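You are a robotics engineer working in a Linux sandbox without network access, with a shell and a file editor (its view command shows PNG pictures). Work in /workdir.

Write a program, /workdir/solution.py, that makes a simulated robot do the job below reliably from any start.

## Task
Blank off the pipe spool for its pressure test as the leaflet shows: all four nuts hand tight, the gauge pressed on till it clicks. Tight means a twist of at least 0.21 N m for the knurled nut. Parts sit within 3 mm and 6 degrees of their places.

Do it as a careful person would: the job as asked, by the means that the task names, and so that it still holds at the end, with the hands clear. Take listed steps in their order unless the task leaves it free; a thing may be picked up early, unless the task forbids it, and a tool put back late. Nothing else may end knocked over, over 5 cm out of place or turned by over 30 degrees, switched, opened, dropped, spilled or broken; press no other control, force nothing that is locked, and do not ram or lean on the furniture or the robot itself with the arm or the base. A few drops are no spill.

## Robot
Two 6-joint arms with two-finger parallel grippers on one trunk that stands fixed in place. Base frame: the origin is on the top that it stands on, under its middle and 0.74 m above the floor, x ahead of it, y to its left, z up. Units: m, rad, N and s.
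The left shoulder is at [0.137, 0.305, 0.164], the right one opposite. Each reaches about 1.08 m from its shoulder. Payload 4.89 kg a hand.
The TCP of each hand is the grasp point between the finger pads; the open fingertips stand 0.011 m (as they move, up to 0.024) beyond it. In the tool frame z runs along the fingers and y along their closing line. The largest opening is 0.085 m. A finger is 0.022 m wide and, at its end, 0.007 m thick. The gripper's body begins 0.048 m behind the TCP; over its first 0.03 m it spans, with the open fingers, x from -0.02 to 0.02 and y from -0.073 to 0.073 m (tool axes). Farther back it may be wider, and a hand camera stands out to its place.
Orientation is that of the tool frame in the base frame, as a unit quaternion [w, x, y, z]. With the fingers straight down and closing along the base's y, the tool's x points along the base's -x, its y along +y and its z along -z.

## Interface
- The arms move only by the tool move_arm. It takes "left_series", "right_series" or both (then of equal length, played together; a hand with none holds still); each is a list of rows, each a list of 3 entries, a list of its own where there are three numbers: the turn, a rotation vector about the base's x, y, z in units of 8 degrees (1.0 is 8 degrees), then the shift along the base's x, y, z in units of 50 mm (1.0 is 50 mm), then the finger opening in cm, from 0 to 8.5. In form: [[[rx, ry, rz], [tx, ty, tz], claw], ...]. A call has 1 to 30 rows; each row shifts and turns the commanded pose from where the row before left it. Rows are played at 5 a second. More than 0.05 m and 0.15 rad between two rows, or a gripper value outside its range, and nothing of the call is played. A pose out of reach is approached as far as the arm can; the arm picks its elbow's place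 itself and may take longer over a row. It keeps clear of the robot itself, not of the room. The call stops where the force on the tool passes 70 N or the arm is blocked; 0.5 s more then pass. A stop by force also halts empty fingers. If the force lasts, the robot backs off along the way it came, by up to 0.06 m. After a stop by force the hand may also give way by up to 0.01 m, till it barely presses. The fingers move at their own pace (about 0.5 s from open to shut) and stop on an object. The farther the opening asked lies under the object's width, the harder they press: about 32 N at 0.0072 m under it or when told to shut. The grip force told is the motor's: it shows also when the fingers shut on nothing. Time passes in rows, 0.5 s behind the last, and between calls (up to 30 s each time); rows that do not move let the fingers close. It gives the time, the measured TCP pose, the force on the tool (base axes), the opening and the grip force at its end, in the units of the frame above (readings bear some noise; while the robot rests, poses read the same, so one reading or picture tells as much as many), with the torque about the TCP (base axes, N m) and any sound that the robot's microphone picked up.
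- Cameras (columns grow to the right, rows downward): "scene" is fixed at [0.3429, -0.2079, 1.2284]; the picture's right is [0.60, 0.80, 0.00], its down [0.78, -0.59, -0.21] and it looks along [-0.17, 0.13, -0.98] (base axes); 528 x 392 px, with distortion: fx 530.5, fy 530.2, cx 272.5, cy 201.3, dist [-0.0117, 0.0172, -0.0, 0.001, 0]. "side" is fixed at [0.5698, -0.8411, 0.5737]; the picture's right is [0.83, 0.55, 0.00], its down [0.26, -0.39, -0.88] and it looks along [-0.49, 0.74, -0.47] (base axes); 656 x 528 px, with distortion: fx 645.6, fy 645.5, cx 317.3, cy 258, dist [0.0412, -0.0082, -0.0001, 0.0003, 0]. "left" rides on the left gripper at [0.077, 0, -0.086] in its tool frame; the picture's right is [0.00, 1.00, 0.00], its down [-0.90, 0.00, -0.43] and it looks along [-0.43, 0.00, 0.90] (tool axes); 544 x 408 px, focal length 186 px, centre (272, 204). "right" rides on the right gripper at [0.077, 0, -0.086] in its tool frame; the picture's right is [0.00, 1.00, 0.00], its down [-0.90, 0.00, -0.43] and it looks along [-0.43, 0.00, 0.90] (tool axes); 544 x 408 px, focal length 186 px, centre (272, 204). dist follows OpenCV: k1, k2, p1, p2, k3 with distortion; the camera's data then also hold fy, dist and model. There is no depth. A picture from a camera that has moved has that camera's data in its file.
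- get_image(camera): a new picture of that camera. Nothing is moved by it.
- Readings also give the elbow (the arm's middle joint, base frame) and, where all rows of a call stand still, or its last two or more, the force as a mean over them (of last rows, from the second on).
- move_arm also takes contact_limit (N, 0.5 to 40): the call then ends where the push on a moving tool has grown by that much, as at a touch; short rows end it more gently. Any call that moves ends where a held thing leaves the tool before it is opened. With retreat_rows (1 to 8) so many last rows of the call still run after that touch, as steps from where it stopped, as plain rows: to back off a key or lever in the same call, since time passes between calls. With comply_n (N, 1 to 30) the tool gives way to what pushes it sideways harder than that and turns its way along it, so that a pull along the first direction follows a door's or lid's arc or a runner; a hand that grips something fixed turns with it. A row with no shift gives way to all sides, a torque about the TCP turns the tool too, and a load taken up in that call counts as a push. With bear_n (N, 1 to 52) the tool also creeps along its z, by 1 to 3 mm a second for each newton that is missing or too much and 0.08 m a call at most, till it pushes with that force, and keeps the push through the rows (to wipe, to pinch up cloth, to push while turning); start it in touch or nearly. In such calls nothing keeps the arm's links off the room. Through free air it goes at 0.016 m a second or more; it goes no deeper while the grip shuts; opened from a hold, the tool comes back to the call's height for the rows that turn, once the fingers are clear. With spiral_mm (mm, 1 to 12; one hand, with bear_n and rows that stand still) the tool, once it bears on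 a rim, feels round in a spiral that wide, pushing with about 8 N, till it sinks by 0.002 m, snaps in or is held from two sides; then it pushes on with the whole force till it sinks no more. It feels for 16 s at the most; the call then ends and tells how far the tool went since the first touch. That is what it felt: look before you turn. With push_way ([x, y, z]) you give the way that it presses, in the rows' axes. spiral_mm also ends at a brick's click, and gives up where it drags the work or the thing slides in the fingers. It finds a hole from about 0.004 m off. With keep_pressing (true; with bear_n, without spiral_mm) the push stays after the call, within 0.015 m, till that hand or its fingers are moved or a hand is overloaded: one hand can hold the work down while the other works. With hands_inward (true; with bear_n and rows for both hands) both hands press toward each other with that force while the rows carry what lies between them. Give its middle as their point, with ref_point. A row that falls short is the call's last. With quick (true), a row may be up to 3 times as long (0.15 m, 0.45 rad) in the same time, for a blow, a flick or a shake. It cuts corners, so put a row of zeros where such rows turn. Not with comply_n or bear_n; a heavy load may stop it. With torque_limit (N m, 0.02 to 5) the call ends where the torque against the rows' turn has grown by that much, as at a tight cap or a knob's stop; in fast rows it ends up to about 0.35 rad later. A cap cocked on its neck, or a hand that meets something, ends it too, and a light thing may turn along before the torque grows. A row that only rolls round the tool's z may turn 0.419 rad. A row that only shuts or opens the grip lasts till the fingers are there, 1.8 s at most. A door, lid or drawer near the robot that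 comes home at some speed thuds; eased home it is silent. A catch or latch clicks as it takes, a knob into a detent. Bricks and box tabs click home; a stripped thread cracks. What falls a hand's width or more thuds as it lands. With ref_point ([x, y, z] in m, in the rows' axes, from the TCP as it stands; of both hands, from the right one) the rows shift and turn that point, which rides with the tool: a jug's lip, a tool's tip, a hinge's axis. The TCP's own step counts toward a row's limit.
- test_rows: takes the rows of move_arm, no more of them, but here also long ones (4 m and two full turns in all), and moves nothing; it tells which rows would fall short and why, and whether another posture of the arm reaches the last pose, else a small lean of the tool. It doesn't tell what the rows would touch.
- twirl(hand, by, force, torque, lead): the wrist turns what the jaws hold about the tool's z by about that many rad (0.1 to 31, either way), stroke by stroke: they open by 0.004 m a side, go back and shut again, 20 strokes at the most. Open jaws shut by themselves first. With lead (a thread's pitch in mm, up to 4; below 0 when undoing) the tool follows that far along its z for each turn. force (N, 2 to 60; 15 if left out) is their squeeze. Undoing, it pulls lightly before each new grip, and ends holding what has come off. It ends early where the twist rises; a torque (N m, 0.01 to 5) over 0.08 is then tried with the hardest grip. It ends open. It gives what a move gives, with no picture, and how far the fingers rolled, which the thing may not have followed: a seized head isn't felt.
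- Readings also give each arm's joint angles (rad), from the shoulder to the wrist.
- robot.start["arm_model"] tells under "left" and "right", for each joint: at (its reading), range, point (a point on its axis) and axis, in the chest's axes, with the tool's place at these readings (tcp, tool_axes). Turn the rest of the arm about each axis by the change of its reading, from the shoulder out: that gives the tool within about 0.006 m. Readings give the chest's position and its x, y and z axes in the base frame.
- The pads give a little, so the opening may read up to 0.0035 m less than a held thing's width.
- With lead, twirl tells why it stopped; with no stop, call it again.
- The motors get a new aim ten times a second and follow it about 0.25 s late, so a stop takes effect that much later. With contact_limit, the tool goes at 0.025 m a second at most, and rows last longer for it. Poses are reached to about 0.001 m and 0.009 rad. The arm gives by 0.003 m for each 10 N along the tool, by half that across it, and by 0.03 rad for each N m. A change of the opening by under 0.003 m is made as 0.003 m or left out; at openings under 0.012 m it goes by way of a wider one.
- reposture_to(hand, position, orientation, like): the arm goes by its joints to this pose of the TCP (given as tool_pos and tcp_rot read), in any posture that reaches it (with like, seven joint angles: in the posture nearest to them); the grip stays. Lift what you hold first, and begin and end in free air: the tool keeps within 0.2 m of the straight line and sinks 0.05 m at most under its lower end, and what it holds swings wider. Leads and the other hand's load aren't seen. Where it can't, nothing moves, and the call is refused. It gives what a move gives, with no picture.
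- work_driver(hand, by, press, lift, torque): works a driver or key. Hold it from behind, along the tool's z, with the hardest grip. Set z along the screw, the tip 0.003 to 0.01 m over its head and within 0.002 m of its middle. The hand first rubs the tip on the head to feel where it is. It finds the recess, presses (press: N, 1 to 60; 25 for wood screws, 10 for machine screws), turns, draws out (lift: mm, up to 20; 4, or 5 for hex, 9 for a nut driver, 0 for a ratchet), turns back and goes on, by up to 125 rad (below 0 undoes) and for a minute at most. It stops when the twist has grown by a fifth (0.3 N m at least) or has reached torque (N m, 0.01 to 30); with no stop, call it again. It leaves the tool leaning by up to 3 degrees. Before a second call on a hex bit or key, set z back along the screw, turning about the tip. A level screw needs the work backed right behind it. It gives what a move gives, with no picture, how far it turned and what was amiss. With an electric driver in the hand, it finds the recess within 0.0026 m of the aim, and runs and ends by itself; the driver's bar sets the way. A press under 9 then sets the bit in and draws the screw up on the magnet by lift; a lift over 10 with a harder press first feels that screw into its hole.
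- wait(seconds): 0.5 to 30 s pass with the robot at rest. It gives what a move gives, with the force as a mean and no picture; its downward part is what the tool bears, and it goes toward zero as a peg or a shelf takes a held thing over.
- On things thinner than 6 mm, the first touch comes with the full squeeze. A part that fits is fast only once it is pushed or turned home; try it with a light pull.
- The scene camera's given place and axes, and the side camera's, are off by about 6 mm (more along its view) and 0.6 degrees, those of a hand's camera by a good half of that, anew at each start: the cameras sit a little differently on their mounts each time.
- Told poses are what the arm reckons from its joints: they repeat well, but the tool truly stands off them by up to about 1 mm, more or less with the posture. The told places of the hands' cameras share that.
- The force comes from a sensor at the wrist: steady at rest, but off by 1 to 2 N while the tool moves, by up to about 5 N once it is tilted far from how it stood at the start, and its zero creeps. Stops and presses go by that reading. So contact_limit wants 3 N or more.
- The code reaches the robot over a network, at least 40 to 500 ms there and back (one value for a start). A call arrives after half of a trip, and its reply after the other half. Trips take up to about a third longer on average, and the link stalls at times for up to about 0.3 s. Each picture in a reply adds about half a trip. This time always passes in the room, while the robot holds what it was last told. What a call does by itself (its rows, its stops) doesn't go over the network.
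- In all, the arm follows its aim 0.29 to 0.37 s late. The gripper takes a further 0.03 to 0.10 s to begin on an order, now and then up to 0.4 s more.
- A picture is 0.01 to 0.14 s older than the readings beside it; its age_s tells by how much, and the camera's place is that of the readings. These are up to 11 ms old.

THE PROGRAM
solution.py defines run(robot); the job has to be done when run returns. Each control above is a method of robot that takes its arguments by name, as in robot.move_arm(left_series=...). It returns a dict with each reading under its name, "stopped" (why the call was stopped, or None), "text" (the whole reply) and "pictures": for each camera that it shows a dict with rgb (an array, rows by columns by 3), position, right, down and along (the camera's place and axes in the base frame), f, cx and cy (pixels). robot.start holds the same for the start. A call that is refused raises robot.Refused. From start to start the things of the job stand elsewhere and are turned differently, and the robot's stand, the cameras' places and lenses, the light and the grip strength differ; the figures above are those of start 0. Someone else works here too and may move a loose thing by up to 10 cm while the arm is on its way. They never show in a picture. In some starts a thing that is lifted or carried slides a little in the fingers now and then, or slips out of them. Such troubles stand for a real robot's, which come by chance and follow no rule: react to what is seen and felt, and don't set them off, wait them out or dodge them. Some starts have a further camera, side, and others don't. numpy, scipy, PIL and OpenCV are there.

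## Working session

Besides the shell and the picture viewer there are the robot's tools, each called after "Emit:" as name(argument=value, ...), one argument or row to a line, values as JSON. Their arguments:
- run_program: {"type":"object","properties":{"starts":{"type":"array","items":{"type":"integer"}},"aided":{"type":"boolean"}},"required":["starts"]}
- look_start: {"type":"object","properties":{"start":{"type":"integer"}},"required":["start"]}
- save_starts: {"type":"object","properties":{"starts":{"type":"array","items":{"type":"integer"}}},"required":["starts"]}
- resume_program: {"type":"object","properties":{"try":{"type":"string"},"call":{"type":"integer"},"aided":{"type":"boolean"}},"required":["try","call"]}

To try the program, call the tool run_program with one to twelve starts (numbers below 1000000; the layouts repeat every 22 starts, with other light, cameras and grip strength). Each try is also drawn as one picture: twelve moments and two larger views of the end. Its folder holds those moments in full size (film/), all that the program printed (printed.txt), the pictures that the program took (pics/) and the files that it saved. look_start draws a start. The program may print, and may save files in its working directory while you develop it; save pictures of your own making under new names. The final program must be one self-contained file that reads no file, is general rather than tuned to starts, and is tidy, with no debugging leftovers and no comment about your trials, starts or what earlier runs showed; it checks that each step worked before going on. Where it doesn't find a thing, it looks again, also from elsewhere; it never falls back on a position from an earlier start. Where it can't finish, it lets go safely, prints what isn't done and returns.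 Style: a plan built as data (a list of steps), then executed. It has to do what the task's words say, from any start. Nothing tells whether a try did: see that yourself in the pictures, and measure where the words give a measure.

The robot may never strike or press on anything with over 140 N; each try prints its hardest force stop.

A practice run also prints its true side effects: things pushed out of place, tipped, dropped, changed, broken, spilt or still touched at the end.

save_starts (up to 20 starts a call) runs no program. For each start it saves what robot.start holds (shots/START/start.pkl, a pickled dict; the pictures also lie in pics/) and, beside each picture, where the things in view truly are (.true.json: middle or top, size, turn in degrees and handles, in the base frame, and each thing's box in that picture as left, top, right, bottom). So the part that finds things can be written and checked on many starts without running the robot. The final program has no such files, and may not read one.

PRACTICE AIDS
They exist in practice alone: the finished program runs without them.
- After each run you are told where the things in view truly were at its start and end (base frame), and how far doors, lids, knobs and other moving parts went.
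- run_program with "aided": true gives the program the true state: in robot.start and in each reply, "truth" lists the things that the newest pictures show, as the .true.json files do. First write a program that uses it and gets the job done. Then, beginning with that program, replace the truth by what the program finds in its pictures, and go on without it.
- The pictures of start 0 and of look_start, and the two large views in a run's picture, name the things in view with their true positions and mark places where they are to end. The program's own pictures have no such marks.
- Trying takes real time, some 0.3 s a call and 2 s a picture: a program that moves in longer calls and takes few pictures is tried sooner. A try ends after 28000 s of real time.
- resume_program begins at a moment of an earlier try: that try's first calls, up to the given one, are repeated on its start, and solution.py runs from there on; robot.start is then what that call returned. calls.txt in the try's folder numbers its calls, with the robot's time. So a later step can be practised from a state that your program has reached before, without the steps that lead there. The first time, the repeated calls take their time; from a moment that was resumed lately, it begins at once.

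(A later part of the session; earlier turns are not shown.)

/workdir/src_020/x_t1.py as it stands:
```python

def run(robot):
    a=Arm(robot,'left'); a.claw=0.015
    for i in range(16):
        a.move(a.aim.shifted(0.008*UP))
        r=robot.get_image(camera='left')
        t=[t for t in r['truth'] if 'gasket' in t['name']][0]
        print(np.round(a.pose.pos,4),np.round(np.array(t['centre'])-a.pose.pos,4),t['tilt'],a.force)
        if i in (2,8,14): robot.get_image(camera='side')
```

```bash
cd /workdir && cat src/d_job.py
```

```text
# ---------------------------------------------------------------- the job

@dataclass(eq=False)
class Kind:
    """What is known of a kind of part: how to find it, how to hold it, how it goes on."""
    shape: Shape
    count: int
    rests: list             # sets of poses in which it may lie, the likely ones first
    proof: float            # the least score that shows it
    width: float = 0.0      # between the pads
    opening: float = 0.0
    squeeze: float = 0.0
    depth: float = 0.0      # its middle lies this far beyond the TCP
    aside: float = 0.0      # and this far along the closing line
    seat: float = 0.0       # the height of its foot when it has been put on
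    entry: float = 0.0      # how far it slips over the studs or the nipple to get there
    slack: float = 0.006    # if it stays higher than that by this much, it is caught
    push: float = 4.0
    period: float = 0.0     # the turn after which it fits again; 0 if it fits any way round
    slant: float = 0.1      # how far the hand may lean to put it on
    rise: float = 0.02      # how far it must go straight up to come free of its stand


def round_by(step):
    return range(0, 360, step)


GASKETS = Kind(GASKET, 1, [resting(GASKET, (0.0015, 0.0095, 0.0175)),
                           resting(GASKET, (0.011, 0.018), (12,), round_by(45))], 0.2,
               width=0.0205, opening=0.034, squeeze=0.015, depth=0.0205, aside=0.0335,
               seat=0.0815, entry=0.004, slack=0.005, slant=0.3, rise=0.004)
COVERS = Kind(COVER, 1, [resting(COVER, (0.021,), (0,), range(0, 90, 15)),
                         resting(COVER, (0.026, 0.031), (8,), round_by(60), range(0, 90, 30))], 0.2,
              width=0.024, opening=0.046, squeeze=0.0, depth=0.017,
              seat=0.084, entry=0.031, push=8.0, period=TAU / 4, slant=0.4, rise=0.006)
WASHERS = Kind(WASHER, 4, [resting(WASHER, (0.0025, 0.0105, 0.0205)),
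                           resting(WASHER, (0.008, 0.016), (22,), round_by(45))
                           + resting(WASHER, (0.021,), (45,), round_by(45))], 0.3,
               width=0.0295, opening=0.042, squeeze=0.022, depth=0.0195, seat=0.0965, entry=0.0185, slant=0.45)
NUTS = Kind(NUT, 4, [resting(NUT, (0.017, 0.025)),
                     resting(NUT, (0.007, 0.015), (180,)) + resting(NUT, (0.015, 0.023), (64, 90), round_by(30))
                     + resting(NUT, (0.021,), (25, 155), round_by(45))], 0.12,
            width=0.0295, opening=0.041, squeeze=0.022, depth=0.015, seat=0.1116, entry=0.005, slack=0.003)
GAUGES = Kind(GAUGE, 1, [resting(GAUGE, (0.0785,), (0,), round_by(90)),
                         resting(GAUGE, (0.0705, 0.0785), (0,), round_by(20)),
                         resting(GAUGE, (0.014, 0.022, 0.034), (90,), round_by(20), round_by(90))], 0.13,
              width=0.0625, opening=WIDE_OPEN, squeeze=0.0, depth=0.0065,
              seat=0.116, entry=0.014, push=9.0, period=TAU, slant=0.5)
PEGS = Kind(PEG, 4, [resting(PEG, (0.016,))], 0.25)
KINDS = {kind.shape: kind for kind in (GAUGES, COVERS, GASKETS, NUTS, WASHERS, PEGS)}

CENTRE = np.zeros(3)
BARRED = 1e4                            # the cost of a pose for which there is no room
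BOARD = 0.008                           # the thickness of the board that the parts lie on
PITCH_RANGE = np.radians([-30, 65])     # of the hand about its closing line; positive lifts the camera
FEELERS = [(0, 0), (0, 0), (1.6, 0), (-1.6, 0), (0, 1.6), (0, -1.6), (3.2, 0), (-3.2, 0)]   # mm, tool axes
THREAD_LEAD = 0.0015 / TAU
NUT_HOME = 0.1015                       # the height of a nut's foot on its washer
TIGHT, AMPLY_TIGHT = 0.21, 0.32         # N m


def pitch_cost(pitch):
    return 2 * (pitch / PITCH_RANGE[int(pitch > 0)]) ** 2


def setting_down(twist):
    """For a thing held with this twist: cost and pitch of the best way to stand it, or else lay it, down."""
    return min((3 * abs(rest) + pitch_cost(pitch), pitch)
               for rest in (0.0, -TAU / 4, TAU / 4, TAU / 2) for pitch in [wrap(rest - twist)]
               if PITCH_RANGE[0] <= pitch <= PITCH_RANGE[1])


def floor_under(thing):
    """The height of the bench, the board or the part of the spool that the thing is over."""
    return thing.foot if thing.foot > 0.06 else BOARD * (thing.foot > BOARD / 2)


def pitched(yaw, pitch):
    return Pose(CENTRE, yaw, pitch * heading(yaw + TAU / 4))


class Job:
    """What is known of the bench, and the steps that change it."""

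    def __init__(self, robot):
        self.robot = robot
        self.arm, self.other = sorted((Arm(robot, side) for side in ("left", "right")),
                                      key=lambda arm: -abs(arm.pose.pos[1]))
        self.nipple = np.zeros(4)       # evidence of the side nipple on each side of the spool
        self.loose = []                 # things on the bench, as last seen
        self.fitted = []                # things on the spool, in the spool's frame
        self.held = None                # the thing in the fingers, in the tool frame
        self.source = None              # the same thing as it lay before
        self.surveys = {}               # the latest views of each area
        self.phantoms = []              # places where a close look showed nothing
        self.missed = []                # grips that failed
        self.sides = {}                 # the side of the bench on which each kind was seen
        self.retrying = False

    # What stands where

    def on_spool(self, thing):
        return thing.carried(self.arm.spool.pos, self.arm.spool.rot)

    def fixed(self):
        return [self.arm.spool, *map(self.on_spool, self.fitted)] if self.arm.spool else []

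    def posts(self, but=None):
        return [post for thing in self.fixed() + self.loose if thing is not but for post in thing.posts()]

    def known(self, kind):
        return [thing for thing in self.loose if thing.shape is kind.shape]

    def missing(self, kind):
        return kind.count - sum(thing.shape is kind.shape for thing in self.fitted)

    def fitted_at(self, kind, place):
        return next((thing for thing in self.fitted if thing.shape is kind.shape and apart(thing.pos, place) < 0.01), None)

    def posts_round(self, place):
        """The obstacles that stand higher than this place, apart from those right on it."""
        return [post for post in self.posts() if post[3] > place[2] + 0.004 and apart(post, place) > 0.01]

    # Getting about

    def cost(self, pose, extra, claw, posts):
        """What speaks against a pose: the hand is cramped there, or has far to turn."""
        gaps = self.arm.gaps([pose.shifted(z * UP) for z in (0.0, 0.02, 0.05)], claw, posts)
        return extra + crowding(gaps) + 0.05 * abs(pose.yaw - self.arm.aim.yaw) + BARRED * (gaps.min() < -0.001)

    def choose(self, options, claw, posts):
        """Of these pairs of pose and cost, the best that the arm can get to."""
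        rated = sorted(((self.cost(*option, claw, posts), option[0]) for option in options), key=lambda pair: pair[0])
        for cost, pose in rated[:16]:
            if cost < BARRED and self.arm.route(pose, claw, self.posts()):
                return pose
        raise Trouble("there is no room for the hand")

    def look_from(self, options, claw=WIDE_OPEN):
        self.arm.travel(self.choose(options, claw, self.posts()), claw, self.posts())
        return self.arm.look()

    def take_up(self, side):
        """Work on this side of the bench (+1 left, -1 right) with the arm from the other one."""
        if side == -self.arm.works_on:
            self.arm.leave()
            self.arm, self.other = self.other, self.arm
            self.arm.spool = self.arm.spool or self.other.spool
            self.arm.enter()
        self.find_spool()

    def get_ready(self):
        for arm in (self.other, self.arm):
            arm.move(arm.aim.at(0.42))
        self.other.leave()
        self.arm.enter()

    # Looking

    def find_spool(self):
        """Find the spool, and learn from views round it how the camera sits on its mount."""
        arm = self.arm
        if arm.lens.any():
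            return
        again = self.retrying
        views = [self.look_from([(Pose(np.array([LANE_X, 0.0, 0.33]), yaw), 0.0)
                                 for yaw in ((-2.0, 2.0) if again else (0.0,))])]
        rough = [arm.spool] if arm.spool else search(
            resting(SPOOL, (SPOOL.middle,), (0,), range(-40, 45, 10)), views,
            np.array([0.0, -0.2, 0.0]), np.array([0.3, 0.2, 0.0]), tries=6)
        if not rough or rough[0].score < 0.1:
            raise Trouble("the spool is not in view")
        spool = replace(rough[0], pos=at_height(rough[0].pos, 0.0), rot=spin(UP * rough[0].yaw),
                        shape=SPOOL if self.missing(COVERS) else COVERED_SPOOL)
        yaws = arm.yaws(spool.pos)
        for index, yaw in enumerate(np.linspace(yaws[0] + 0.1, yaws[-1] - 0.1, 5)):
            views.append(self.look_from([
                (Pose(at_height(spool.pos, z) + ahead * heading(yaw), yaw), 10 * z + 5 * ahead)
                for z in ((0.23, 0.26) if (index + again) % 2 else (0.17, 0.2, 0.24))
                for ahead in (-0.01, 0.01, 0.03, 0.05)]))
        lens, spool = calibrate(spool, views)
        if spool.score < 0.2:
            raise Trouble("the views of the spool do not agree")
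        arm.lens, arm.spool = lens, replace(spool, shape=SPOOL)

    def scan(self, views, middle, half, wanted, thorough=False):
        """Note the things that the views show in this area; only the wanted kind is sought in odd poses."""
        fresh = []
        for kind in KINDS.values():
            others = self.fixed() + [thing for thing in self.loose if thing.shape not in (kind.shape, PEG)]
            screened = [view.behind(others) for view in views]
            expected = self.missing(kind) - sum(apart(thing.middle, middle) > np.hypot(*half[:2])
                                                for thing in self.known(kind))
            found = []
            for rests in kind.rests if kind is wanted else kind.rests[:1]:
                if thorough or sum(thing.score > 2 * kind.proof for thing in found) < max(expected, kind is wanted):
                    found += search(rests, screened, middle - half, middle + half, 4 + 4 * expected + len(rests) // 4)
            found = [thing for thing in distinct(sorted(found, key=lambda thing: -thing.score))
                     if thing.score > kind.proof
                     and all(np.linalg.norm(thing.middle - other.middle) > 0.012 for other in others + self.phantoms)]
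            kept = distinct(found + self.known(kind))[:self.missing(kind)]
            self.loose = [thing for thing in self.loose if thing.shape is not kind.shape] + kept
            fresh += [thing for thing in kept if thing in found]
        return fresh

    def survey(self, side, wanted, again=False):
        """Look over one side of the bench, or (side 0) over the top of the spool, from two places."""
        self.take_up(side)
        spool = self.arm.spool
        if side:
            middle, half = np.array([spool.pos[0], side * 0.21, 0.0]), np.array([0.235, 0.235, 0.0])
        else:
            middle = at_height(spool.pos, (SPOOL if self.missing(COVERS) else COVERED_SPOOL).middle)
            half = np.array([0.06, 0.06, 0.0])
        shifts = (-0.07, 0.07) if again else (0.0, 0.0)
        turns = sorted((0.0, TAU / 2), key=lambda turn: abs(wrap(turn - self.arm.aim.yaw)))
        views = [self.look_from([(Pose(at_height(middle, z) + (0.0, shift, 0.0), yaw), 10 * z + 3 * abs(wrap(yaw - turn)))
                                 for z in (0.22, 0.26) for yaw in self.arm.yaws(middle, turn, TAU / 12)])
                 for turn, shift in zip(turns, shifts)]
        self.surveys[side] = views
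        self.nipple += sum(side_nipple(spool, view) for view in views)
        for thing in self.scan(views, middle, half, wanted):
            self.sides.setdefault(thing.shape, side)

    def areas(self, kind=None):
        """The areas in the order in which to search them, twice over."""
        side = self.arm.works_on
        side = self.sides.get(kind and kind.shape) or (-side if [*self.surveys] == [side] else side)
        return 2 * [side, 0, -side]

    def find(self, kind):
        """A loose thing of this kind; the bench is searched when some are not accounted for."""
        for lap, side in enumerate(self.areas(kind)):
            if len(self.known(kind)) >= (self.missing(kind) if lap < 3 else 1):
                break
            self.survey(side, kind, again=lap >= 3)
        if not self.known(kind):
            raise Trouble(f"no loose {kind.shape.name} is in view")
        thing = min(self.known(kind), key=lambda thing: apart(thing.middle, self.arm.spool.pos))
        self.take_up(np.sign(thing.middle[1]) if abs(thing.middle[1]) > 0.06 and thing.pos[2] < 0.06 else 0)
        return thing

    def vantages(self, thing, yaw, eyes=()):
        """Poses from which to look at the thing, with their costs: best near, at this yaw, unlike these eyes."""
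        posts = self.posts(but=thing)
        low = at_height(thing.middle, max(thing.hull()[:, 2].max() + 0.045, thing.middle[2] + 0.075))
        for turn, *offset in product(self.arm.yaws(low, yaw, 0.45), (0.0, 0.04), (0.0, -0.06, 0.06), (0.0, 0.04, 0.08)):
            pose = Pose(low + spin(UP * turn) @ offset, turn)
            sight = np.linspace(pose.eye, thing.middle + 0.02 * UP, 15)
            hidden = ramp(clearance(sight, posts).min(), 0.012, -0.005)
            alike = sum(ramp(angle_between(pose.eye - thing.middle, eye - thing.middle), 0.8, 0.2) for eye in eyes)
            yield pose, 0.3 * abs(turn - yaw) + 12 * np.linalg.norm(offset) + 4 * float(hidden + alike)

    def close_up(self, kind, thing):
        """The thing as near views from three sides show it."""
        for _ in range(3):
            grip = min(self.grips(kind, thing), key=lambda pair: self.cost(*pair, kind.opening, self.posts(but=thing)))[0]
            views = []
            for last in (False, False, True):
                eyes = [view.eye for view in views] + [grip.shifted(0.06 * UP).eye] * (not last)
                views.append(self.look_from(self.vantages(thing, grip.yaw, eyes), max(kind.opening, 0.06)))
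            self.loose.remove(thing)
            area = at_height(thing.middle, thing.foot if thing.foot > 0.06 else 0.0), np.array([0.04, 0.04, 0.0])
            seen = [one for one in self.scan(views, *area, kind, thorough=True)
                    if one.shape is kind.shape and rate(one, views[-1:])[0] > 0.5 * kind.proof]
            if not seen:
                self.phantoms = self.phantoms[-3:] + [thing] * (thing.score < 1.5 * kind.proof)
                raise Trouble(f"the {kind.shape.name} is not where it was")
            thing, before = min(seen, key=lambda one: apart(one.middle, thing.middle)), thing
            if apart(thing.middle, before.middle) < 0.015:
                break
< truncated lines 274-317 >
...n to the {kind.shape.name}")
        arm.grip(kind.squeeze)
        if arm.gap < (0.02 if kind is GAUGES else kind.width - 0.004) or arm.gap > kind.width + 0.005:
            raise Trouble(f"the fingers did not get the {kind.shape.name}")
        rot = arm.pose.rot
        held = thing.carried(-rot.T @ arm.pose.pos, rot.T)
        self.hold(held.moved((0.0, np.sign(held.middle[1]) * kind.aside - held.middle[1], 0.0)))
        self.source = thing
        arm.lift(others, kind.rise if thing.foot < 0.06 else 0.035)

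    def hold(self, thing):
        self.held = thing
        self.arm.load = NO_LOAD if thing is None else thing.hull()[::2]

    def holding(self):
        return self.held is not None and self.arm.gap > max(KINDS[self.held.shape].squeeze, 0.01) + 0.0025

    def twist(self):
        """How far the held thing's axis is turned, about the closing line, from the tool's."""
        return float(np.arctan2(-self.held.axis[0], -self.held.axis[2]))

    def watch_held(self):
        """See how the held thing sits in the fingers now."""
        pos, rot = self.arm.pose.pos, self.arm.pose.rot
        seen = in_fingers(self.held.carried(pos, rot), self.arm.look(), self.arm.pose)
        if not self.holding():
            raise Trouble(f"the {seen.shape.name} has left the fingers")
        if seen.score > 0.08:
            self.hold(seen.carried(-rot.T @ pos, rot.T))

    def let_go(self):
        """Open the fingers and rise clear."""
        kind = KINDS[self.held.shape] if self.held else None
        self.hold(None)
        self.arm.grip(kind.opening if kind else min(max(self.arm.gap + 0.008, self.arm.claw), WIDE_OPEN))
        self.arm.move(self.arm.aim.at(max(self.arm.aim.pos[2] + 0.05, LEVELS[0])))

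    # Putting down

    def free_sites(self, radius):
        """Places on the bench that the latest views show as flat and bare, with their roughness."""
        patch = np.array([point for point in lattice((-radius, -radius), (radius, radius), 0.002)
                          if np.hypot(*point[:2]) < radius])
        sites = lattice((0.08, -0.3), (0.26, 0.3), 0.02) + UP * BOARD / 2
        roughness = np.full(len(sites), np.inf)
        for view in self.surveys.get(self.arm.works_on, []):
            pixels, free = view.behind(self.fixed()).locate(patch, sites)
            rough = np.sort(np.linalg.norm(sample(view.ridges, pixels, 2), axis=-1), axis=1)[:, -len(patch) // 25:]
            roughness = np.where(free.all(1), np.minimum(roughness, rough.mean(1)), roughness)
        return [(at_height(sites[index], BOARD), roughness[index])
                for index in np.argsort(roughness)[:40] if roughness[index] < 0.5]

    def put_aside(self):
        """Set the held thing down, as nearly upright as the hand can turn it: on a free spot, or where it lay."""
        arm, held, kind = self.arm, self.held, KINDS[self.held.shape]
        pitch = setting_down(self.twist())[1]
        sites = self.free_sites(held.shape.radius + 0.008)
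        if self.source.foot < 0.06:
            sites.append((at_height(self.source.middle, max(self.source.foot, BOARD)), 0.4))
        options = []
        for site, roughness in sites:
            for yaw in arm.yaws(site, 0.0, 0.5):
                pose = pitched(yaw, pitch)
                there = held.carried(CENTRE, pose.rot)
                pose.pos = at_height(site - there.middle, site[2] + 0.004 - there.foot)
                options.append((pose, 5 * roughness))
        pose = self.choose(options, kind.opening, self.posts())
        arm.travel(pose.shifted(0.02 * UP), arm.claw, self.posts())
        if not arm.feel(pose.pos[2] - 0.03, kind.push):
            raise Trouble("the bench did not take the part")
        self.loose.append(replace(held.carried(arm.pose.pos, arm.pose.rot), score=1.0))
        self.let_go()

    # Putting on

    def placings(self, kind, goal):
        """Poses, with their costs, that bring the held thing to the goal."""
        twist = self.twist() if abs(self.twist()) > 0.07 else 0.0
        first = goal.yaw - self.held.carried(CENTRE, pitched(0.0, -twist).rot).yaw if kind.period else 0.0
        for yaw in self.arm.yaws(goal.pos, first, kind.period or 0.13):
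            pose = pitched(yaw, -twist)
            outward = (goal.pos - self.arm.spool.pos) @ heading(yaw)      # best seen against the cover
            yield pose.shifted(goal.pos - pose.rot @ self.held.pos), 10 * outward

    def seat(self, kind, goal):
        """Lower the held thing over the studs or the nipple; where it catches, feel round for the way in."""
        arm = self.arm
        load, arm.load = arm.load, NO_LOAD
        pose = self.choose(self.placings(kind, goal), kind.opening, self.posts_round(goal.pos))
        arm.load = load
        above = max(kind.entry, 0.118 - goal.pos[2]) + 0.007
        arm.travel(pose.shifted(UP * (above + 0.004)), arm.claw, self.posts())
        for x, y in FEELERS:
            self.watch_held()
            if abs(self.twist()) > kind.slant:
                break
            pose = min(self.placings(kind, goal), key=lambda pair: abs(pair[0].yaw - pose.yaw))[0]
            arm.settle(pose.shifted(pose.rot @ (x / 1000, y / 1000, 0.0) + UP * above))
            borne = arm.feel(pose.pos[2] - 0.005, kind.push)
            if not self.holding():
                raise Trouble(f"the {kind.shape.name} has left the fingers")
            if not borne:
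                break
            if arm.pose.pos[2] < pose.pos[2] + kind.slack:
                return
            arm.move(arm.aim.at(max(arm.pose.pos[2] + 0.004, pose.pos[2] + above)))
        raise Trouble(f"the {kind.shape.name} does not go on")

    def shows(self, goal):
        """Whether a look from above shows the thing at its place."""
        kind = KINDS[goal.shape]
        eyes = []
        for _ in range(2):
            view = self.look_from(self.vantages(goal, self.arm.aim.yaw, eyes), max(kind.opening, 0.06))
            eyes.append(view.eye)
            seen = nudged(goal, view.behind([thing for thing in self.fixed() if thing.shape is NUT]), 0.003)
            if seen.score > 0.7 * kind.proof and apart(seen.middle, goal.middle) < 0.004 + 0.003 * (kind is GASKETS):
                return True
        return False

    def fetch(self, kind):
        """Get a part into the fingers, the right way up; one that has tumbled is set down and taken anew."""
        for _ in range(4):
            if not self.holding():
                self.pick(kind)
            if abs(self.twist()) < kind.slant:
                return
            self.put_aside()
        raise Trouble(f"the {kind.shape.name} is not upright")

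    def put_on(self, kind, place):
        """Fetch a part, put it on the spool and see that it is there."""
        part = Thing(kind.shape, at_height(place, kind.seat))
        if self.holding() or not (self.retrying and self.shows(self.on_spool(part))):
            self.fetch(kind)
            self.seat(kind, self.on_spool(part))
            self.let_go()
            if not self.shows(self.on_spool(part)):
                raise Trouble(f"the {kind.shape.name} is not seen in its place")
        self.fitted.append(part)

    def still_on(self, kind, place):
        """The part at this place of the spool; if after a trouble it is not seen there, one is put on anew."""
        part = self.fitted_at(kind, place)
        if part and self.retrying and not self.shows(self.on_spool(part)):
            self.fitted.remove(part)
        if not self.fitted_at(kind, place):
            self.put_on(kind, place)
        return self.fitted_at(kind, place)

    def close_in(self, kind, pose):
        """Bring the open fingers down round a part that is on the spool."""
        hover = pose.shifted(UP * (kind.shape.radius + 0.025))
        self.arm.travel(hover, kind.opening, self.posts())
        self.arm.settle(hover)
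        if self.arm.feel(pose.pos[2], 5.0):
            raise Trouble(f"the hand met something on its way down to the {kind.shape.name}")

    def press_home(self):
        """Push the gauge down till it clicks, and try it with a light pull."""
        arm, gauge = self.arm, self.on_spool(self.still_on(GAUGES, CENTRE))
        pos = gauge.middle + UP * GAUGES.depth
        self.close_in(GAUGES, self.choose([(Pose(pos, yaw), 0.0) for yaw in arm.yaws(pos, gauge.yaw, TAU / 2)],
                                          GAUGES.opening, [post for post in self.posts() if post[3] < 0.14]))
        arm.grip(GAUGES.squeeze)
        if abs(arm.gap - GAUGES.width) > 0.004:
            raise Trouble("the gauge is not between the fingers")
        tare = arm.force[2]
        while "heard" not in arm.text and arm.force[2] < tare + 40 and arm.aim.pos[2] > pos[2] - 0.025:
            arm.play([arm.aim.shifted(-0.003 * UP)] * 2)
        arm.move(arm.aim.at(arm.pose.pos[2] - 0.001))
        fast = arm.feel(arm.pose.pos[2] + 0.006, 6.0)
        self.let_go()
        if not fast:
            raise Trouble("the gauge has not clicked home")

    def face_spool(self):
        """Turn the spool's frame so that its x points away from the side nipple, as the dial is to."""
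        for lap, side in enumerate(self.areas()):
            if np.sort(self.nipple)[-1] > 3 * np.sort(self.nipple)[-2] + 0.2:
                turn = spin(UP * (self.nipple.argmax() + 2) * TAU / 4)
                self.nipple = np.roll(self.nipple, 2 - self.nipple.argmax())
                self.fitted = [thing.carried(CENTRE, turn.T) for thing in self.fitted]
                for arm in (self.arm, self.other):
                    arm.spool = arm.spool and replace(arm.spool, rot=arm.spool.rot @ turn)
                return
            self.survey(side, None, again=lap >= 3)
        raise Trouble("the spool's side nipple is not in view")

    # Turning the nuts

    def reach_nut(self, nut):
        """Bring the open fingers round a nut, at the start of their longest free turn; tell where that ends."""
        arm, pos = self.arm, self.on_spool(nut).middle + UP * NUTS.depth
        yaws, posts = arm.yaws(pos, 0.0, 0.1), self.posts_round(at_height(pos, NUT_HOME))
        free = [arm.gaps([Pose(at_height(pos, 0.133), yaw)], NUTS.opening, posts).min() > 0.003 for yaw in yaws]
        span = max((list(run) for clear, run in groupby(zip(free, yaws), lambda pair: pair[0]) if clear),
                   key=len, default=[])
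        while len(span) > 8:
            top, bottom = Pose(pos, span[-1][1]), Pose(pos, span[0][1])
            if not arm.route(top, NUTS.opening, self.posts()):
                span = span[:-2]
            elif not arm.reaches([top.at(LEVELS[0]), top, bottom]):
                span = span[2:]
            else:
                self.close_in(NUTS, top)
                return bottom.yaw
        raise Trouble("there is no room to turn the nut")

    def regrip(self, pose, claw):
        """Open, turn the hand back to this pose and close on the nut."""
        arm = self.arm
        back = arm.aim.steps_to(pose, swing=0.41)
        arm.play([arm.aim, *back, pose, pose], [NUTS.opening] * (len(back) + 2) + [claw])
        if abs(arm.gap - NUTS.width) > 0.003:
            raise Trouble("the nut is not between the fingers")

    def run_down(self, place):
        """Spin a nut down its stud, stroke by stroke, until it meets the washer."""
        arm, nut = self.arm, self.still_on(NUTS, place)
        end = self.reach_nut(nut)
        top, turned, stalls = arm.aim, 0.0, 0
        while turned < 60 and stalls < 2:
            self.regrip(top.at(self.on_spool(nut).middle[2] + NUTS.depth), 0.025)
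            bottom = replace(arm.aim.shifted(-UP * THREAD_LEAD * (top.yaw - end)), yaw=end)
            stop = arm.play(arm.aim.steps_to(bottom, swing=0.41), torque_limit=0.1)
            stroke = top.yaw - arm.pose.yaw
            turned += stroke
            nut.pos = at_height(nut.pos, max(nut.pos[2] - THREAD_LEAD * stroke, NUT_HOME))
            stalls = stalls + 1 + (nut.pos[2] < NUT_HOME + 0.002) if stop else 0
        self.let_go()
        if not stalls or nut.pos[2] > NUT_HOME + 0.003:
            raise Trouble("the nut does not run down to its washer")

    def tighten(self, place):
        """Turn a nut on with the hardest grip, in small steps, measuring the twist."""
        arm, nut = self.arm, self.still_on(NUTS, place)
        end = self.reach_nut(nut)
        top, tare, twists = arm.aim, arm.torque[2], [0.0]
        for _ in range(3):
            self.regrip(top, 0.0)
            while arm.aim.yaw > max(end, top.yaw - 1.0) and sorted(twists)[-2:][0] < AMPLY_TIGHT:
                arm.play([replace(arm.aim, yaw=arm.aim.yaw - 0.06)] * 2)
                twists.append(arm.torque[2] - tare)
            if max(twists) > AMPLY_TIGHT:
                break
        self.let_go()
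        if max(twists) < TIGHT + 0.03:
            raise Trouble(f"the nut took a twist of only {max(twists):.2f} N m")

    # When things go wrong

    def recover(self):
        """Put down what is still held, and get the hand clear."""
        if self.holding():
            self.arm.move(self.arm.aim.at(max(self.arm.aim.pos[2] + 0.04, LEVELS[0])))
            self.put_aside()
        else:
            self.let_go()

    def stand_clear(self):
        if self.holding():
            self.arm.feel(0.0, 4.0)
        self.let_go()
        self.arm.move(self.arm.aim.at(0.32), claw=WIDE_OPEN)


# ---------------------------------------------------------------- the plan

STUDS = list(enumerate(BOLT_CIRCLE, 1))
PLAN = [
    ("get the arms ready", Job.get_ready),
    ("find the spool", Job.find_spool),
    ("lay the gasket on", Job.put_on, GASKETS, CENTRE),
    ("put the cover on", Job.put_on, COVERS, CENTRE),
    *((f"put washer {number} on", Job.put_on, WASHERS, stud) for number, stud in STUDS),
    *(step for number, stud in STUDS for step in ((f"put nut {number} on", Job.put_on, NUTS, stud),
                                                  (f"run nut {number} down", Job.run_down, stud))),
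    *((f"tighten nut {number}", Job.tighten, stud) for number, stud in STUDS),
    ("see which way the gauge is to face", Job.face_spool),
    ("set the gauge on", Job.put_on, GAUGES, CENTRE),
    ("press the gauge home", Job.press_home),
]
ATTEMPTS = 7


def attempt(job, title, action, *details):
    """Do one action; tell whether it worked."""
    try:
        action(job, *details)
        return True
    except Exception as trouble:        # whatever it was, the job must go on or end safely
        print(f"{title}: {trouble}")
        return False


def run(robot):
    job = Job(robot)
    left = list(PLAN)
    failures = 0
    while left and failures < ATTEMPTS:
        job.retrying = failures > 0
        if attempt(job, *left[0]):
            left, failures = left[1:], 0
        else:
            failures += 1
            attempt(job, "get clear", Job.recover)
    attempt(job, "stand clear", Job.stand_clear)
    print("Not done: " + "; ".join(step[0] for step in left) if left else "Done.")
```

```bash
cd /workdir && sed -n 268,322p src/d_job.py; cat src/x_dev.py src/x_t1.py src/x_drop.py
```

```text
            if not seen:
                self.phantoms = self.phantoms[-3:] + [thing] * (thing.score < 1.5 * kind.proof)
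                raise Trouble(f"the {kind.shape.name} is not where it was")
            thing, before = min(seen, key=lambda one: apart(one.middle, thing.middle)), thing
            if apart(thing.middle, before.middle) < 0.015:
                break
        if kind is COVERS:
            self.loose.remove(thing)
            self.loose.append(thing := spun(thing, views))
        return thing

    # Picking up

    def grips(self, kind, thing):
        """Poses, with their costs, in which the fingers close level and square to the thing's axis."""
        tips, floor = hand_balls(kind.width), floor_under(thing)
        if np.sin(thing.tilt) > 0.08:
            yaws = self.arm.yaws(thing.middle, np.arctan2(thing.axis[1], thing.axis[0]), TAU / 2)
        elif kind.period:
            yaws = self.arm.yaws(thing.middle, thing.yaw, min(kind.period, TAU / 2))
        else:
            yaws = self.arm.yaws(thing.middle, 0.0, 0.13 if thing.tilt < 0.1 else 0.35)
        for yaw in yaws:
            tilt = np.arctan2(thing.axis @ heading(yaw), thing.axis[2]) if thing.tilt > 0.08 else 0.0
            pitches = {float(np.clip(tilt, *PITCH_RANGE)), *(np.radians(range(-30, 66, 5)) if tilt else ())}
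            for pitch, side in product(pitches, (-1, 1) if kind.aside else (1,)):
                pose = pitched(yaw, pitch)
                pose.pos = thing.middle + pose.rot @ (0.0, side * kind.aside, -kind.depth)
                lowest_tip = (pose.pos[2] + tips[:, :3] @ pose.rot[2] - tips[:, 3]).min()
                cost = pitch_cost(pitch) + setting_down(tilt - pitch)[0] + 0.5 * (pitch != tilt)
                if kind.aside:      # the gasket's stand is square to the spool, and its rails are in the way
                    cost += 6 * np.sin(2 * (yaw - self.arm.spool.yaw)) ** 2
                cost += 4 * sum(apart(pose.pos, miss.pos) < 0.01 and abs(wrap(yaw - miss.yaw, TAU / 2)) < 0.4
                                for miss in self.missed)
                yield pose.shifted(UP * max(0.0, floor + 0.0012 - lowest_tip)), cost

    def pick(self, kind):
        thing = self.close_up(kind, self.find(kind))
        arm, others = self.arm, self.posts(but=thing)
        grip = self.choose(self.grips(kind, thing), kind.opening, others)
        hover = grip.shifted(UP * (thing.hull()[:, 2].max() - thing.middle[2] + 0.035))
        if apart(hover.pos, arm.aim.pos) > 0.05 or arm.gaps(arm.path([hover], 0.01), arm.claw, others).min() < 0.003:
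            arm.travel(hover, kind.opening, self.posts())
        arm.move(hover, claw=kind.opening)
        arm.settle(hover)
        self.missed.append(grip)
        self.loose.remove(thing)
        flush = grip.pos[2] - finger_reach(kind.width) < floor_under(thing) + 0.002    # the tips are to touch down
        if arm.feel(grip.pos[2] - 0.005 * flush, 5.0) and arm.pose.pos[2] > grip.pos[2] + 0.004:
            raise Trouble(f"the hand met something on its way down to the {kind.shape.name}")
        arm.grip(kind.squeeze)
        if arm.gap < (0.02 if kind is GAUGES else kind.width - 0.004) or arm.gap > kind.width + 0.005:
            raise Trouble(f"the fingers did not get the {kind.shape.name}")
        rot = arm.pose.rot
        held = thing.carried(-rot.T @ arm.pose.pos, rot.T)


# ---- development logging (not part of the final program)
import pickle, time, traceback
LOG=[]; T0=time.time(); STATE={'clock':0,'truth':None,'step':''}
def say(*x):
    open('say.txt','a').write(' '.join(map(str,['%4.0f/%4.0f'%(STATE['clock'],time.time()-T0),*[np.round(v,4) if isinstance(v,(float,np.ndarray)) else v for v in x]]))+'\n')
def ds(t): return '%s(%.4f %.4f %.4f t%.0f y%.0f s%.2f)'%(t.shape.name,*t.middle,np.degrees(t.tilt),np.degrees(t.yaw),t.score)
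def truth_of(t):
    L=[u for u in STATE['truth'] or [] if t.shape.name in u['name']]
    if not L: return ''
    u=min(L,key=lambda u:np.linalg.norm(u['centre']-t.middle)); c={'gasket':.0015,'cover':.023,'washer':.0025,'nut':.012,'gauge':.051}.get(t.shape.name,0)
    return 'err %s true tilt %s yaw %s'%(np.round((t.pos+c*t.axis-u['centre'])*1000,1),u['tilt'],u['yaw'])
_read=Arm.read
def read(s,r):
    _read(s,r); STATE['clock']=r['clock']
    for l in s.text.split('\n'):
        if 'heard' in l: say('   ',l[:100])
Arm.read=read
def look(s):
    r=s.robot.get_image(camera=s.side); p=r['pictures'][s.side]; STATE['truth']=r.get('truth')
    hand=hand_balls(s.gap); hand[:,:3]=s.pose.pos+hand[:,:3]@s.pose.rot.T
    LOG.append(dict(tag=STATE['step'],side=s.side,cam={k:v for k,v in p.items() if k!='rgb'},sum=int(p['rgb'].astype(int).sum()),pos=s.pose.pos,rot=s.pose.rot,gap=s.gap,truth=STATE['truth'],lens=s.lens,
        spool=s.spool and (s.spool.pos,s.spool.rot)))
    pickle.dump(LOG,open('log.pkl','wb'))
    return View(p,s.lens,hand)
Arm.look=look
def hook(cls,name,after):
    f=getattr(cls,name)
    def g(s,*a,**k):
        t=time.process_time(); r=f(s,*a,**k); after(s,r,time.process_time()-t,*a,**k); return r
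    setattr(cls,name,g)
def pz(p): return '%s y%.2f l%.0f'%(np.round(p.pos,4),p.yaw,np.degrees(p.lean@heading(p.yaw+TAU/4)))
hook(Job,'scan',lambda s,r,dt,*a,**k:say('  scan #%d %.1fs'%(len(LOG)-1,dt),*[ds(t) for t in r]))
hook(Job,'close_up',lambda s,r,dt,*a:say('  close',ds(r),truth_of(r)))
hook(Job,'watch_held',lambda s,r,dt:say('  held #%d'%(len(LOG)-1),np.round(s.held.middle*1000,1),'tw %.0f s%.2f'%(np.degrees(s.twist()),s.held.score),truth_of(s.held.carried(s.arm.pose.pos,s.arm.pose.rot))))
hook(Arm,'feel',lambda s,r,dt,h,l:say('  feel',h,r,pz(s.pose),s.force))
hook(Arm,'grip',lambda s,r,dt,c:say('  grip',c,s.gap))
hook(Job,'shows',lambda s,r,dt,g:say('  shows #%d'%(len(LOG)-1),r,ds(STATE['nudged']),truth_of(g)))
hook(Job,'regrip',lambda s,r,dt,*a:None)
_nudged=nudged
def nudged(*a):
    STATE['nudged']=_nudged(*a); return STATE['nudged']
_cal=calibrate
def calibrate(*a):
    r=_cal(*a); say('  calib',r[0]*1000,ds(r[1])); return r
_play=Arm.play
def play(s,poses,claws=None,**g):
    r=_play(s,poses,claws,**g)
    if 'torque_limit' in g: say('  stroke',pz(s.pose),s.force,s.torque[2],r and r[:60])
    elif STATE['step'].startswith('tighten') and len(poses)==2 and s.claw==0: say('  tw',s.pose.yaw,s.torque[2],s.force)
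    elif STATE['step'].startswith('press') and len(poses)==2 and s.claw==0: say('  push',s.pose.pos[2],s.force)
    return r
Arm.play=play
_attempt=attempt
def attempt(job,title,action,*d):
    STATE['step']=title; say(title)
    def act(*a):
        try: action(*a)
        except Exception as e:
            say('!! '+repr(e)[:200],'@',[f.name for f in traceback.extract_tb(e.__traceback__) if f.name not in('g','act')],pz(job.arm.pose)); raise
    r=_attempt(job,title,act,*d)
    if title.startswith('see which'): say('  nipple',job.nipple)
    return r

def run(robot):
    a=Arm(robot,'left'); a.claw=0.022
    home=Pose(np.array([0.1845,0.1148,0.1205]),a.pose.yaw)
    def truth():
        r=robot.get_image(camera='left')
        t=min([t for t in r['truth'] if 'washer' in t['name']],key=lambda t:apart(t['centre'],home.pos))
        return (np.round(home.rot.T@(np.array(t['centre'])-[0.18536,0.11536,0])*1000,1)).tolist(),t['tilt']
    for x,y in [(0,0),(1.4,0),(-1.4,0),(0,1.4),(0,-1.4),(2.2,0),(-2.2,0),(0,2.2),(1.5,-1.5)]:
        p=home.shifted(home.rot@(x/1000,y/1000,0))
        a.move(a.aim.at(0.145)); a.settle(p.at(0.143)); t0=truth()
        s=a.play(a.aim.steps_to(a.aim.at(0.115),0.002),contact_limit=3.0); z=a.pose.pos[2]; t1=truth()
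        print(x,y,t0,round(z,4),t1,flush=True)
        if z>0.123:
            c=a.aim
            P=[c.shifted(r*heading(k*TAU/8)) for k in range(28) for r in [0.0005+0.0018*k/28]]+[c,c]
            a.play(P,bear_n=3.0); a.aim=a.pose
            print('   wiggle',np.round(a.pose.pos,4),a.force,truth(),a.text[:150].replace('\n','|'))
            a.play([a.aim]*10,bear_n=4.0,comply_n=1.5); a.aim=a.pose
            print('   sink',np.round(a.pose.pos,4),a.force,truth())
def go(s):
    rng=np.random.default_rng(int(abs(s.arms['left'].pose.pos.sum())*1e5))
    far=max(s.arms,key=lambda h:abs(s.arms[h].pose.pos[1])); near=[h for h in s.arms if h!=far][0]
    for h,a in s.arms.items(): a.move(a.aim.at(0.42))
    s.arms[near].park(); s.a=a=s.arms[far]; a.swing((0.0,0.0,1.0,0.0),(0.8,0,1.2,0.8))
    a.move(Pose(np.array([0.17,0,0.33]),0.0)); s.look('over0'); s.upd()
    B=far=='right'; sg=1 if B else -1
    g=np.array(s.known['pressure gauge'][0]['centre'])
    s.sp=at_height(g+(np.array([-0.049,0.23,0]) if B else np.array([0.049,-0.23,0])),0)
    s.sp=min((np.array(p) for p in ((.15,.08,0),(.15,-.08,0),(.1,-.08,0))),key=lambda p:apart(p,s.sp))
    s.calib('cal')
    def drop(n,t,z,op,cl,tag,yf=None,off=0.0):
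        a=s.a; c=np.array(t['centre']); lo,hi=a.yaws(c,0.1)
        ys=np.arange(lo,hi,0.13) if yf is None else [y+k*TAU for y in yf for k in (-2,-1,0,1,2) if lo<y+k*TAU<hi]
        C=[Pose(at_height(c,z)+q*off*heading(y+np.pi/2),y) for y in ys for q in ((1,-1) if off else (1,))]
        C.sort(key=lambda p:-(min(room([p,p.shifted(UP*.04),p.shifted(UP*.08)],op,s.posts(c)),GOOD_ROOM)-0.001*abs(p.yaw-a.aim.yaw)))
        P=next(p for p in C if a.route(p,0.2,(),op))
        a.travel(P.shifted(UP*(0.06 if 'gauge' in n else 0.03)),0.2,claw=op); a.feel(P.pos-a.aim.pos,6); a.grip(cl)
        a.move(a.aim.shifted(UP*0.03))
        lean=P.rot[:,1]*rng.uniform(-.25,.25)
        G=Pose(P.pos+UP*rng.uniform(0.05,0.1)+np.array([0,-np.sign(c[1])*0.02,0]),P.yaw,lean)
        a.move(G); a.play([G.shifted(UP*0.02),G.shifted(UP*0.04)],[op,op]); a.play([a.aim]*4)
        old=[u['centre'] for u in s.th(n) if u is not t]
        a.travel(Pose(np.array([0.17,np.sign(c[1])*0.17,0.26]),P.yaw if rng.random()<0.5 else 0.0),0.24,claw=0.085); s.look(tag+'_sur')
        new=[u for u in s.th(n) if all(apart(u['centre'],o)>0.003 for o in old)]
        if not new: s.say('gone',tag); return
        u=new[0]; e=np.array(u['centre']); s.say('dropped',tag,c,'->',e,'tilt',u['tilt'],u['yaw'],'moved',round(apart(c,e),3))
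        lo,hi=a.yaws(e,0.2)
        for k,zz in enumerate((0.19,0.12 if 'gauge' not in n else 0.17)):
            C=[Pose(at_height(e+(0.05*heading(y+1.57) if k==0 else 0),zz),y) for y in np.arange(lo,hi,0.3)]
            C.sort(key=lambda p:-(min(room([p],0.06,s.posts()),GOOD_ROOM)-0.001*abs(p.yaw-a.aim.yaw)))
            Q=next((p for p in C[:6] if a.route(p,0.19)),None)
            if Q: a.travel(Q,0.19,claw=0.06); s.look(tag+('_app','_hov')[k])
    def survey(y):
        s.a.travel(Pose(np.array([0.17,y,0.26]),s.a.aim.yaw),0.24,claw=0.085); s.look('sur')
    def safe(f,*x):
        try: f(*x)
        except (Trouble,StopIteration) as e: s.say('skip',repr(e))
    survey(sg*0.16); safe(drop,'gasket',s.th('gasket')[0],0.038,0.034,0.015,'gasket',[k*np.pi/2+d for k in range(4) for d in (0,-.2,.2)],0.0335)
    survey(sg*0.16); safe(drop,'cover',s.th('cover')[0],0.038,0.05,0.0,'cover')
    s.use(near); s.a.move(Pose(np.array([0.17,0,0.33]),0.0)); s.look('over1'); s.calib('calb')
    survey(-sg*0.17); W=[t['centre'] for t in s.th('washer') if t['centre'][2]>0.019]; N=[t['centre'] for t in s.th('nut')]
    for n,L in (('washer',W[:3]),('nut',N)):
        for k,c in enumerate(L):
            survey(-sg*0.17); t=s.near(n,c)
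            if apart(t['centre'],c)<0.004: safe(drop,n,t,0.040,0.042,0.022,n+str(k))
    survey(-sg*0.17); t=s.th('gauge')[0]
    if t['tilt']<3: safe(drop,'gauge',t,0.085,0.085,0.0,'gauge',[np.radians(t['yaw'])+d for d in (-np.pi/2,np.pi/2)])
```

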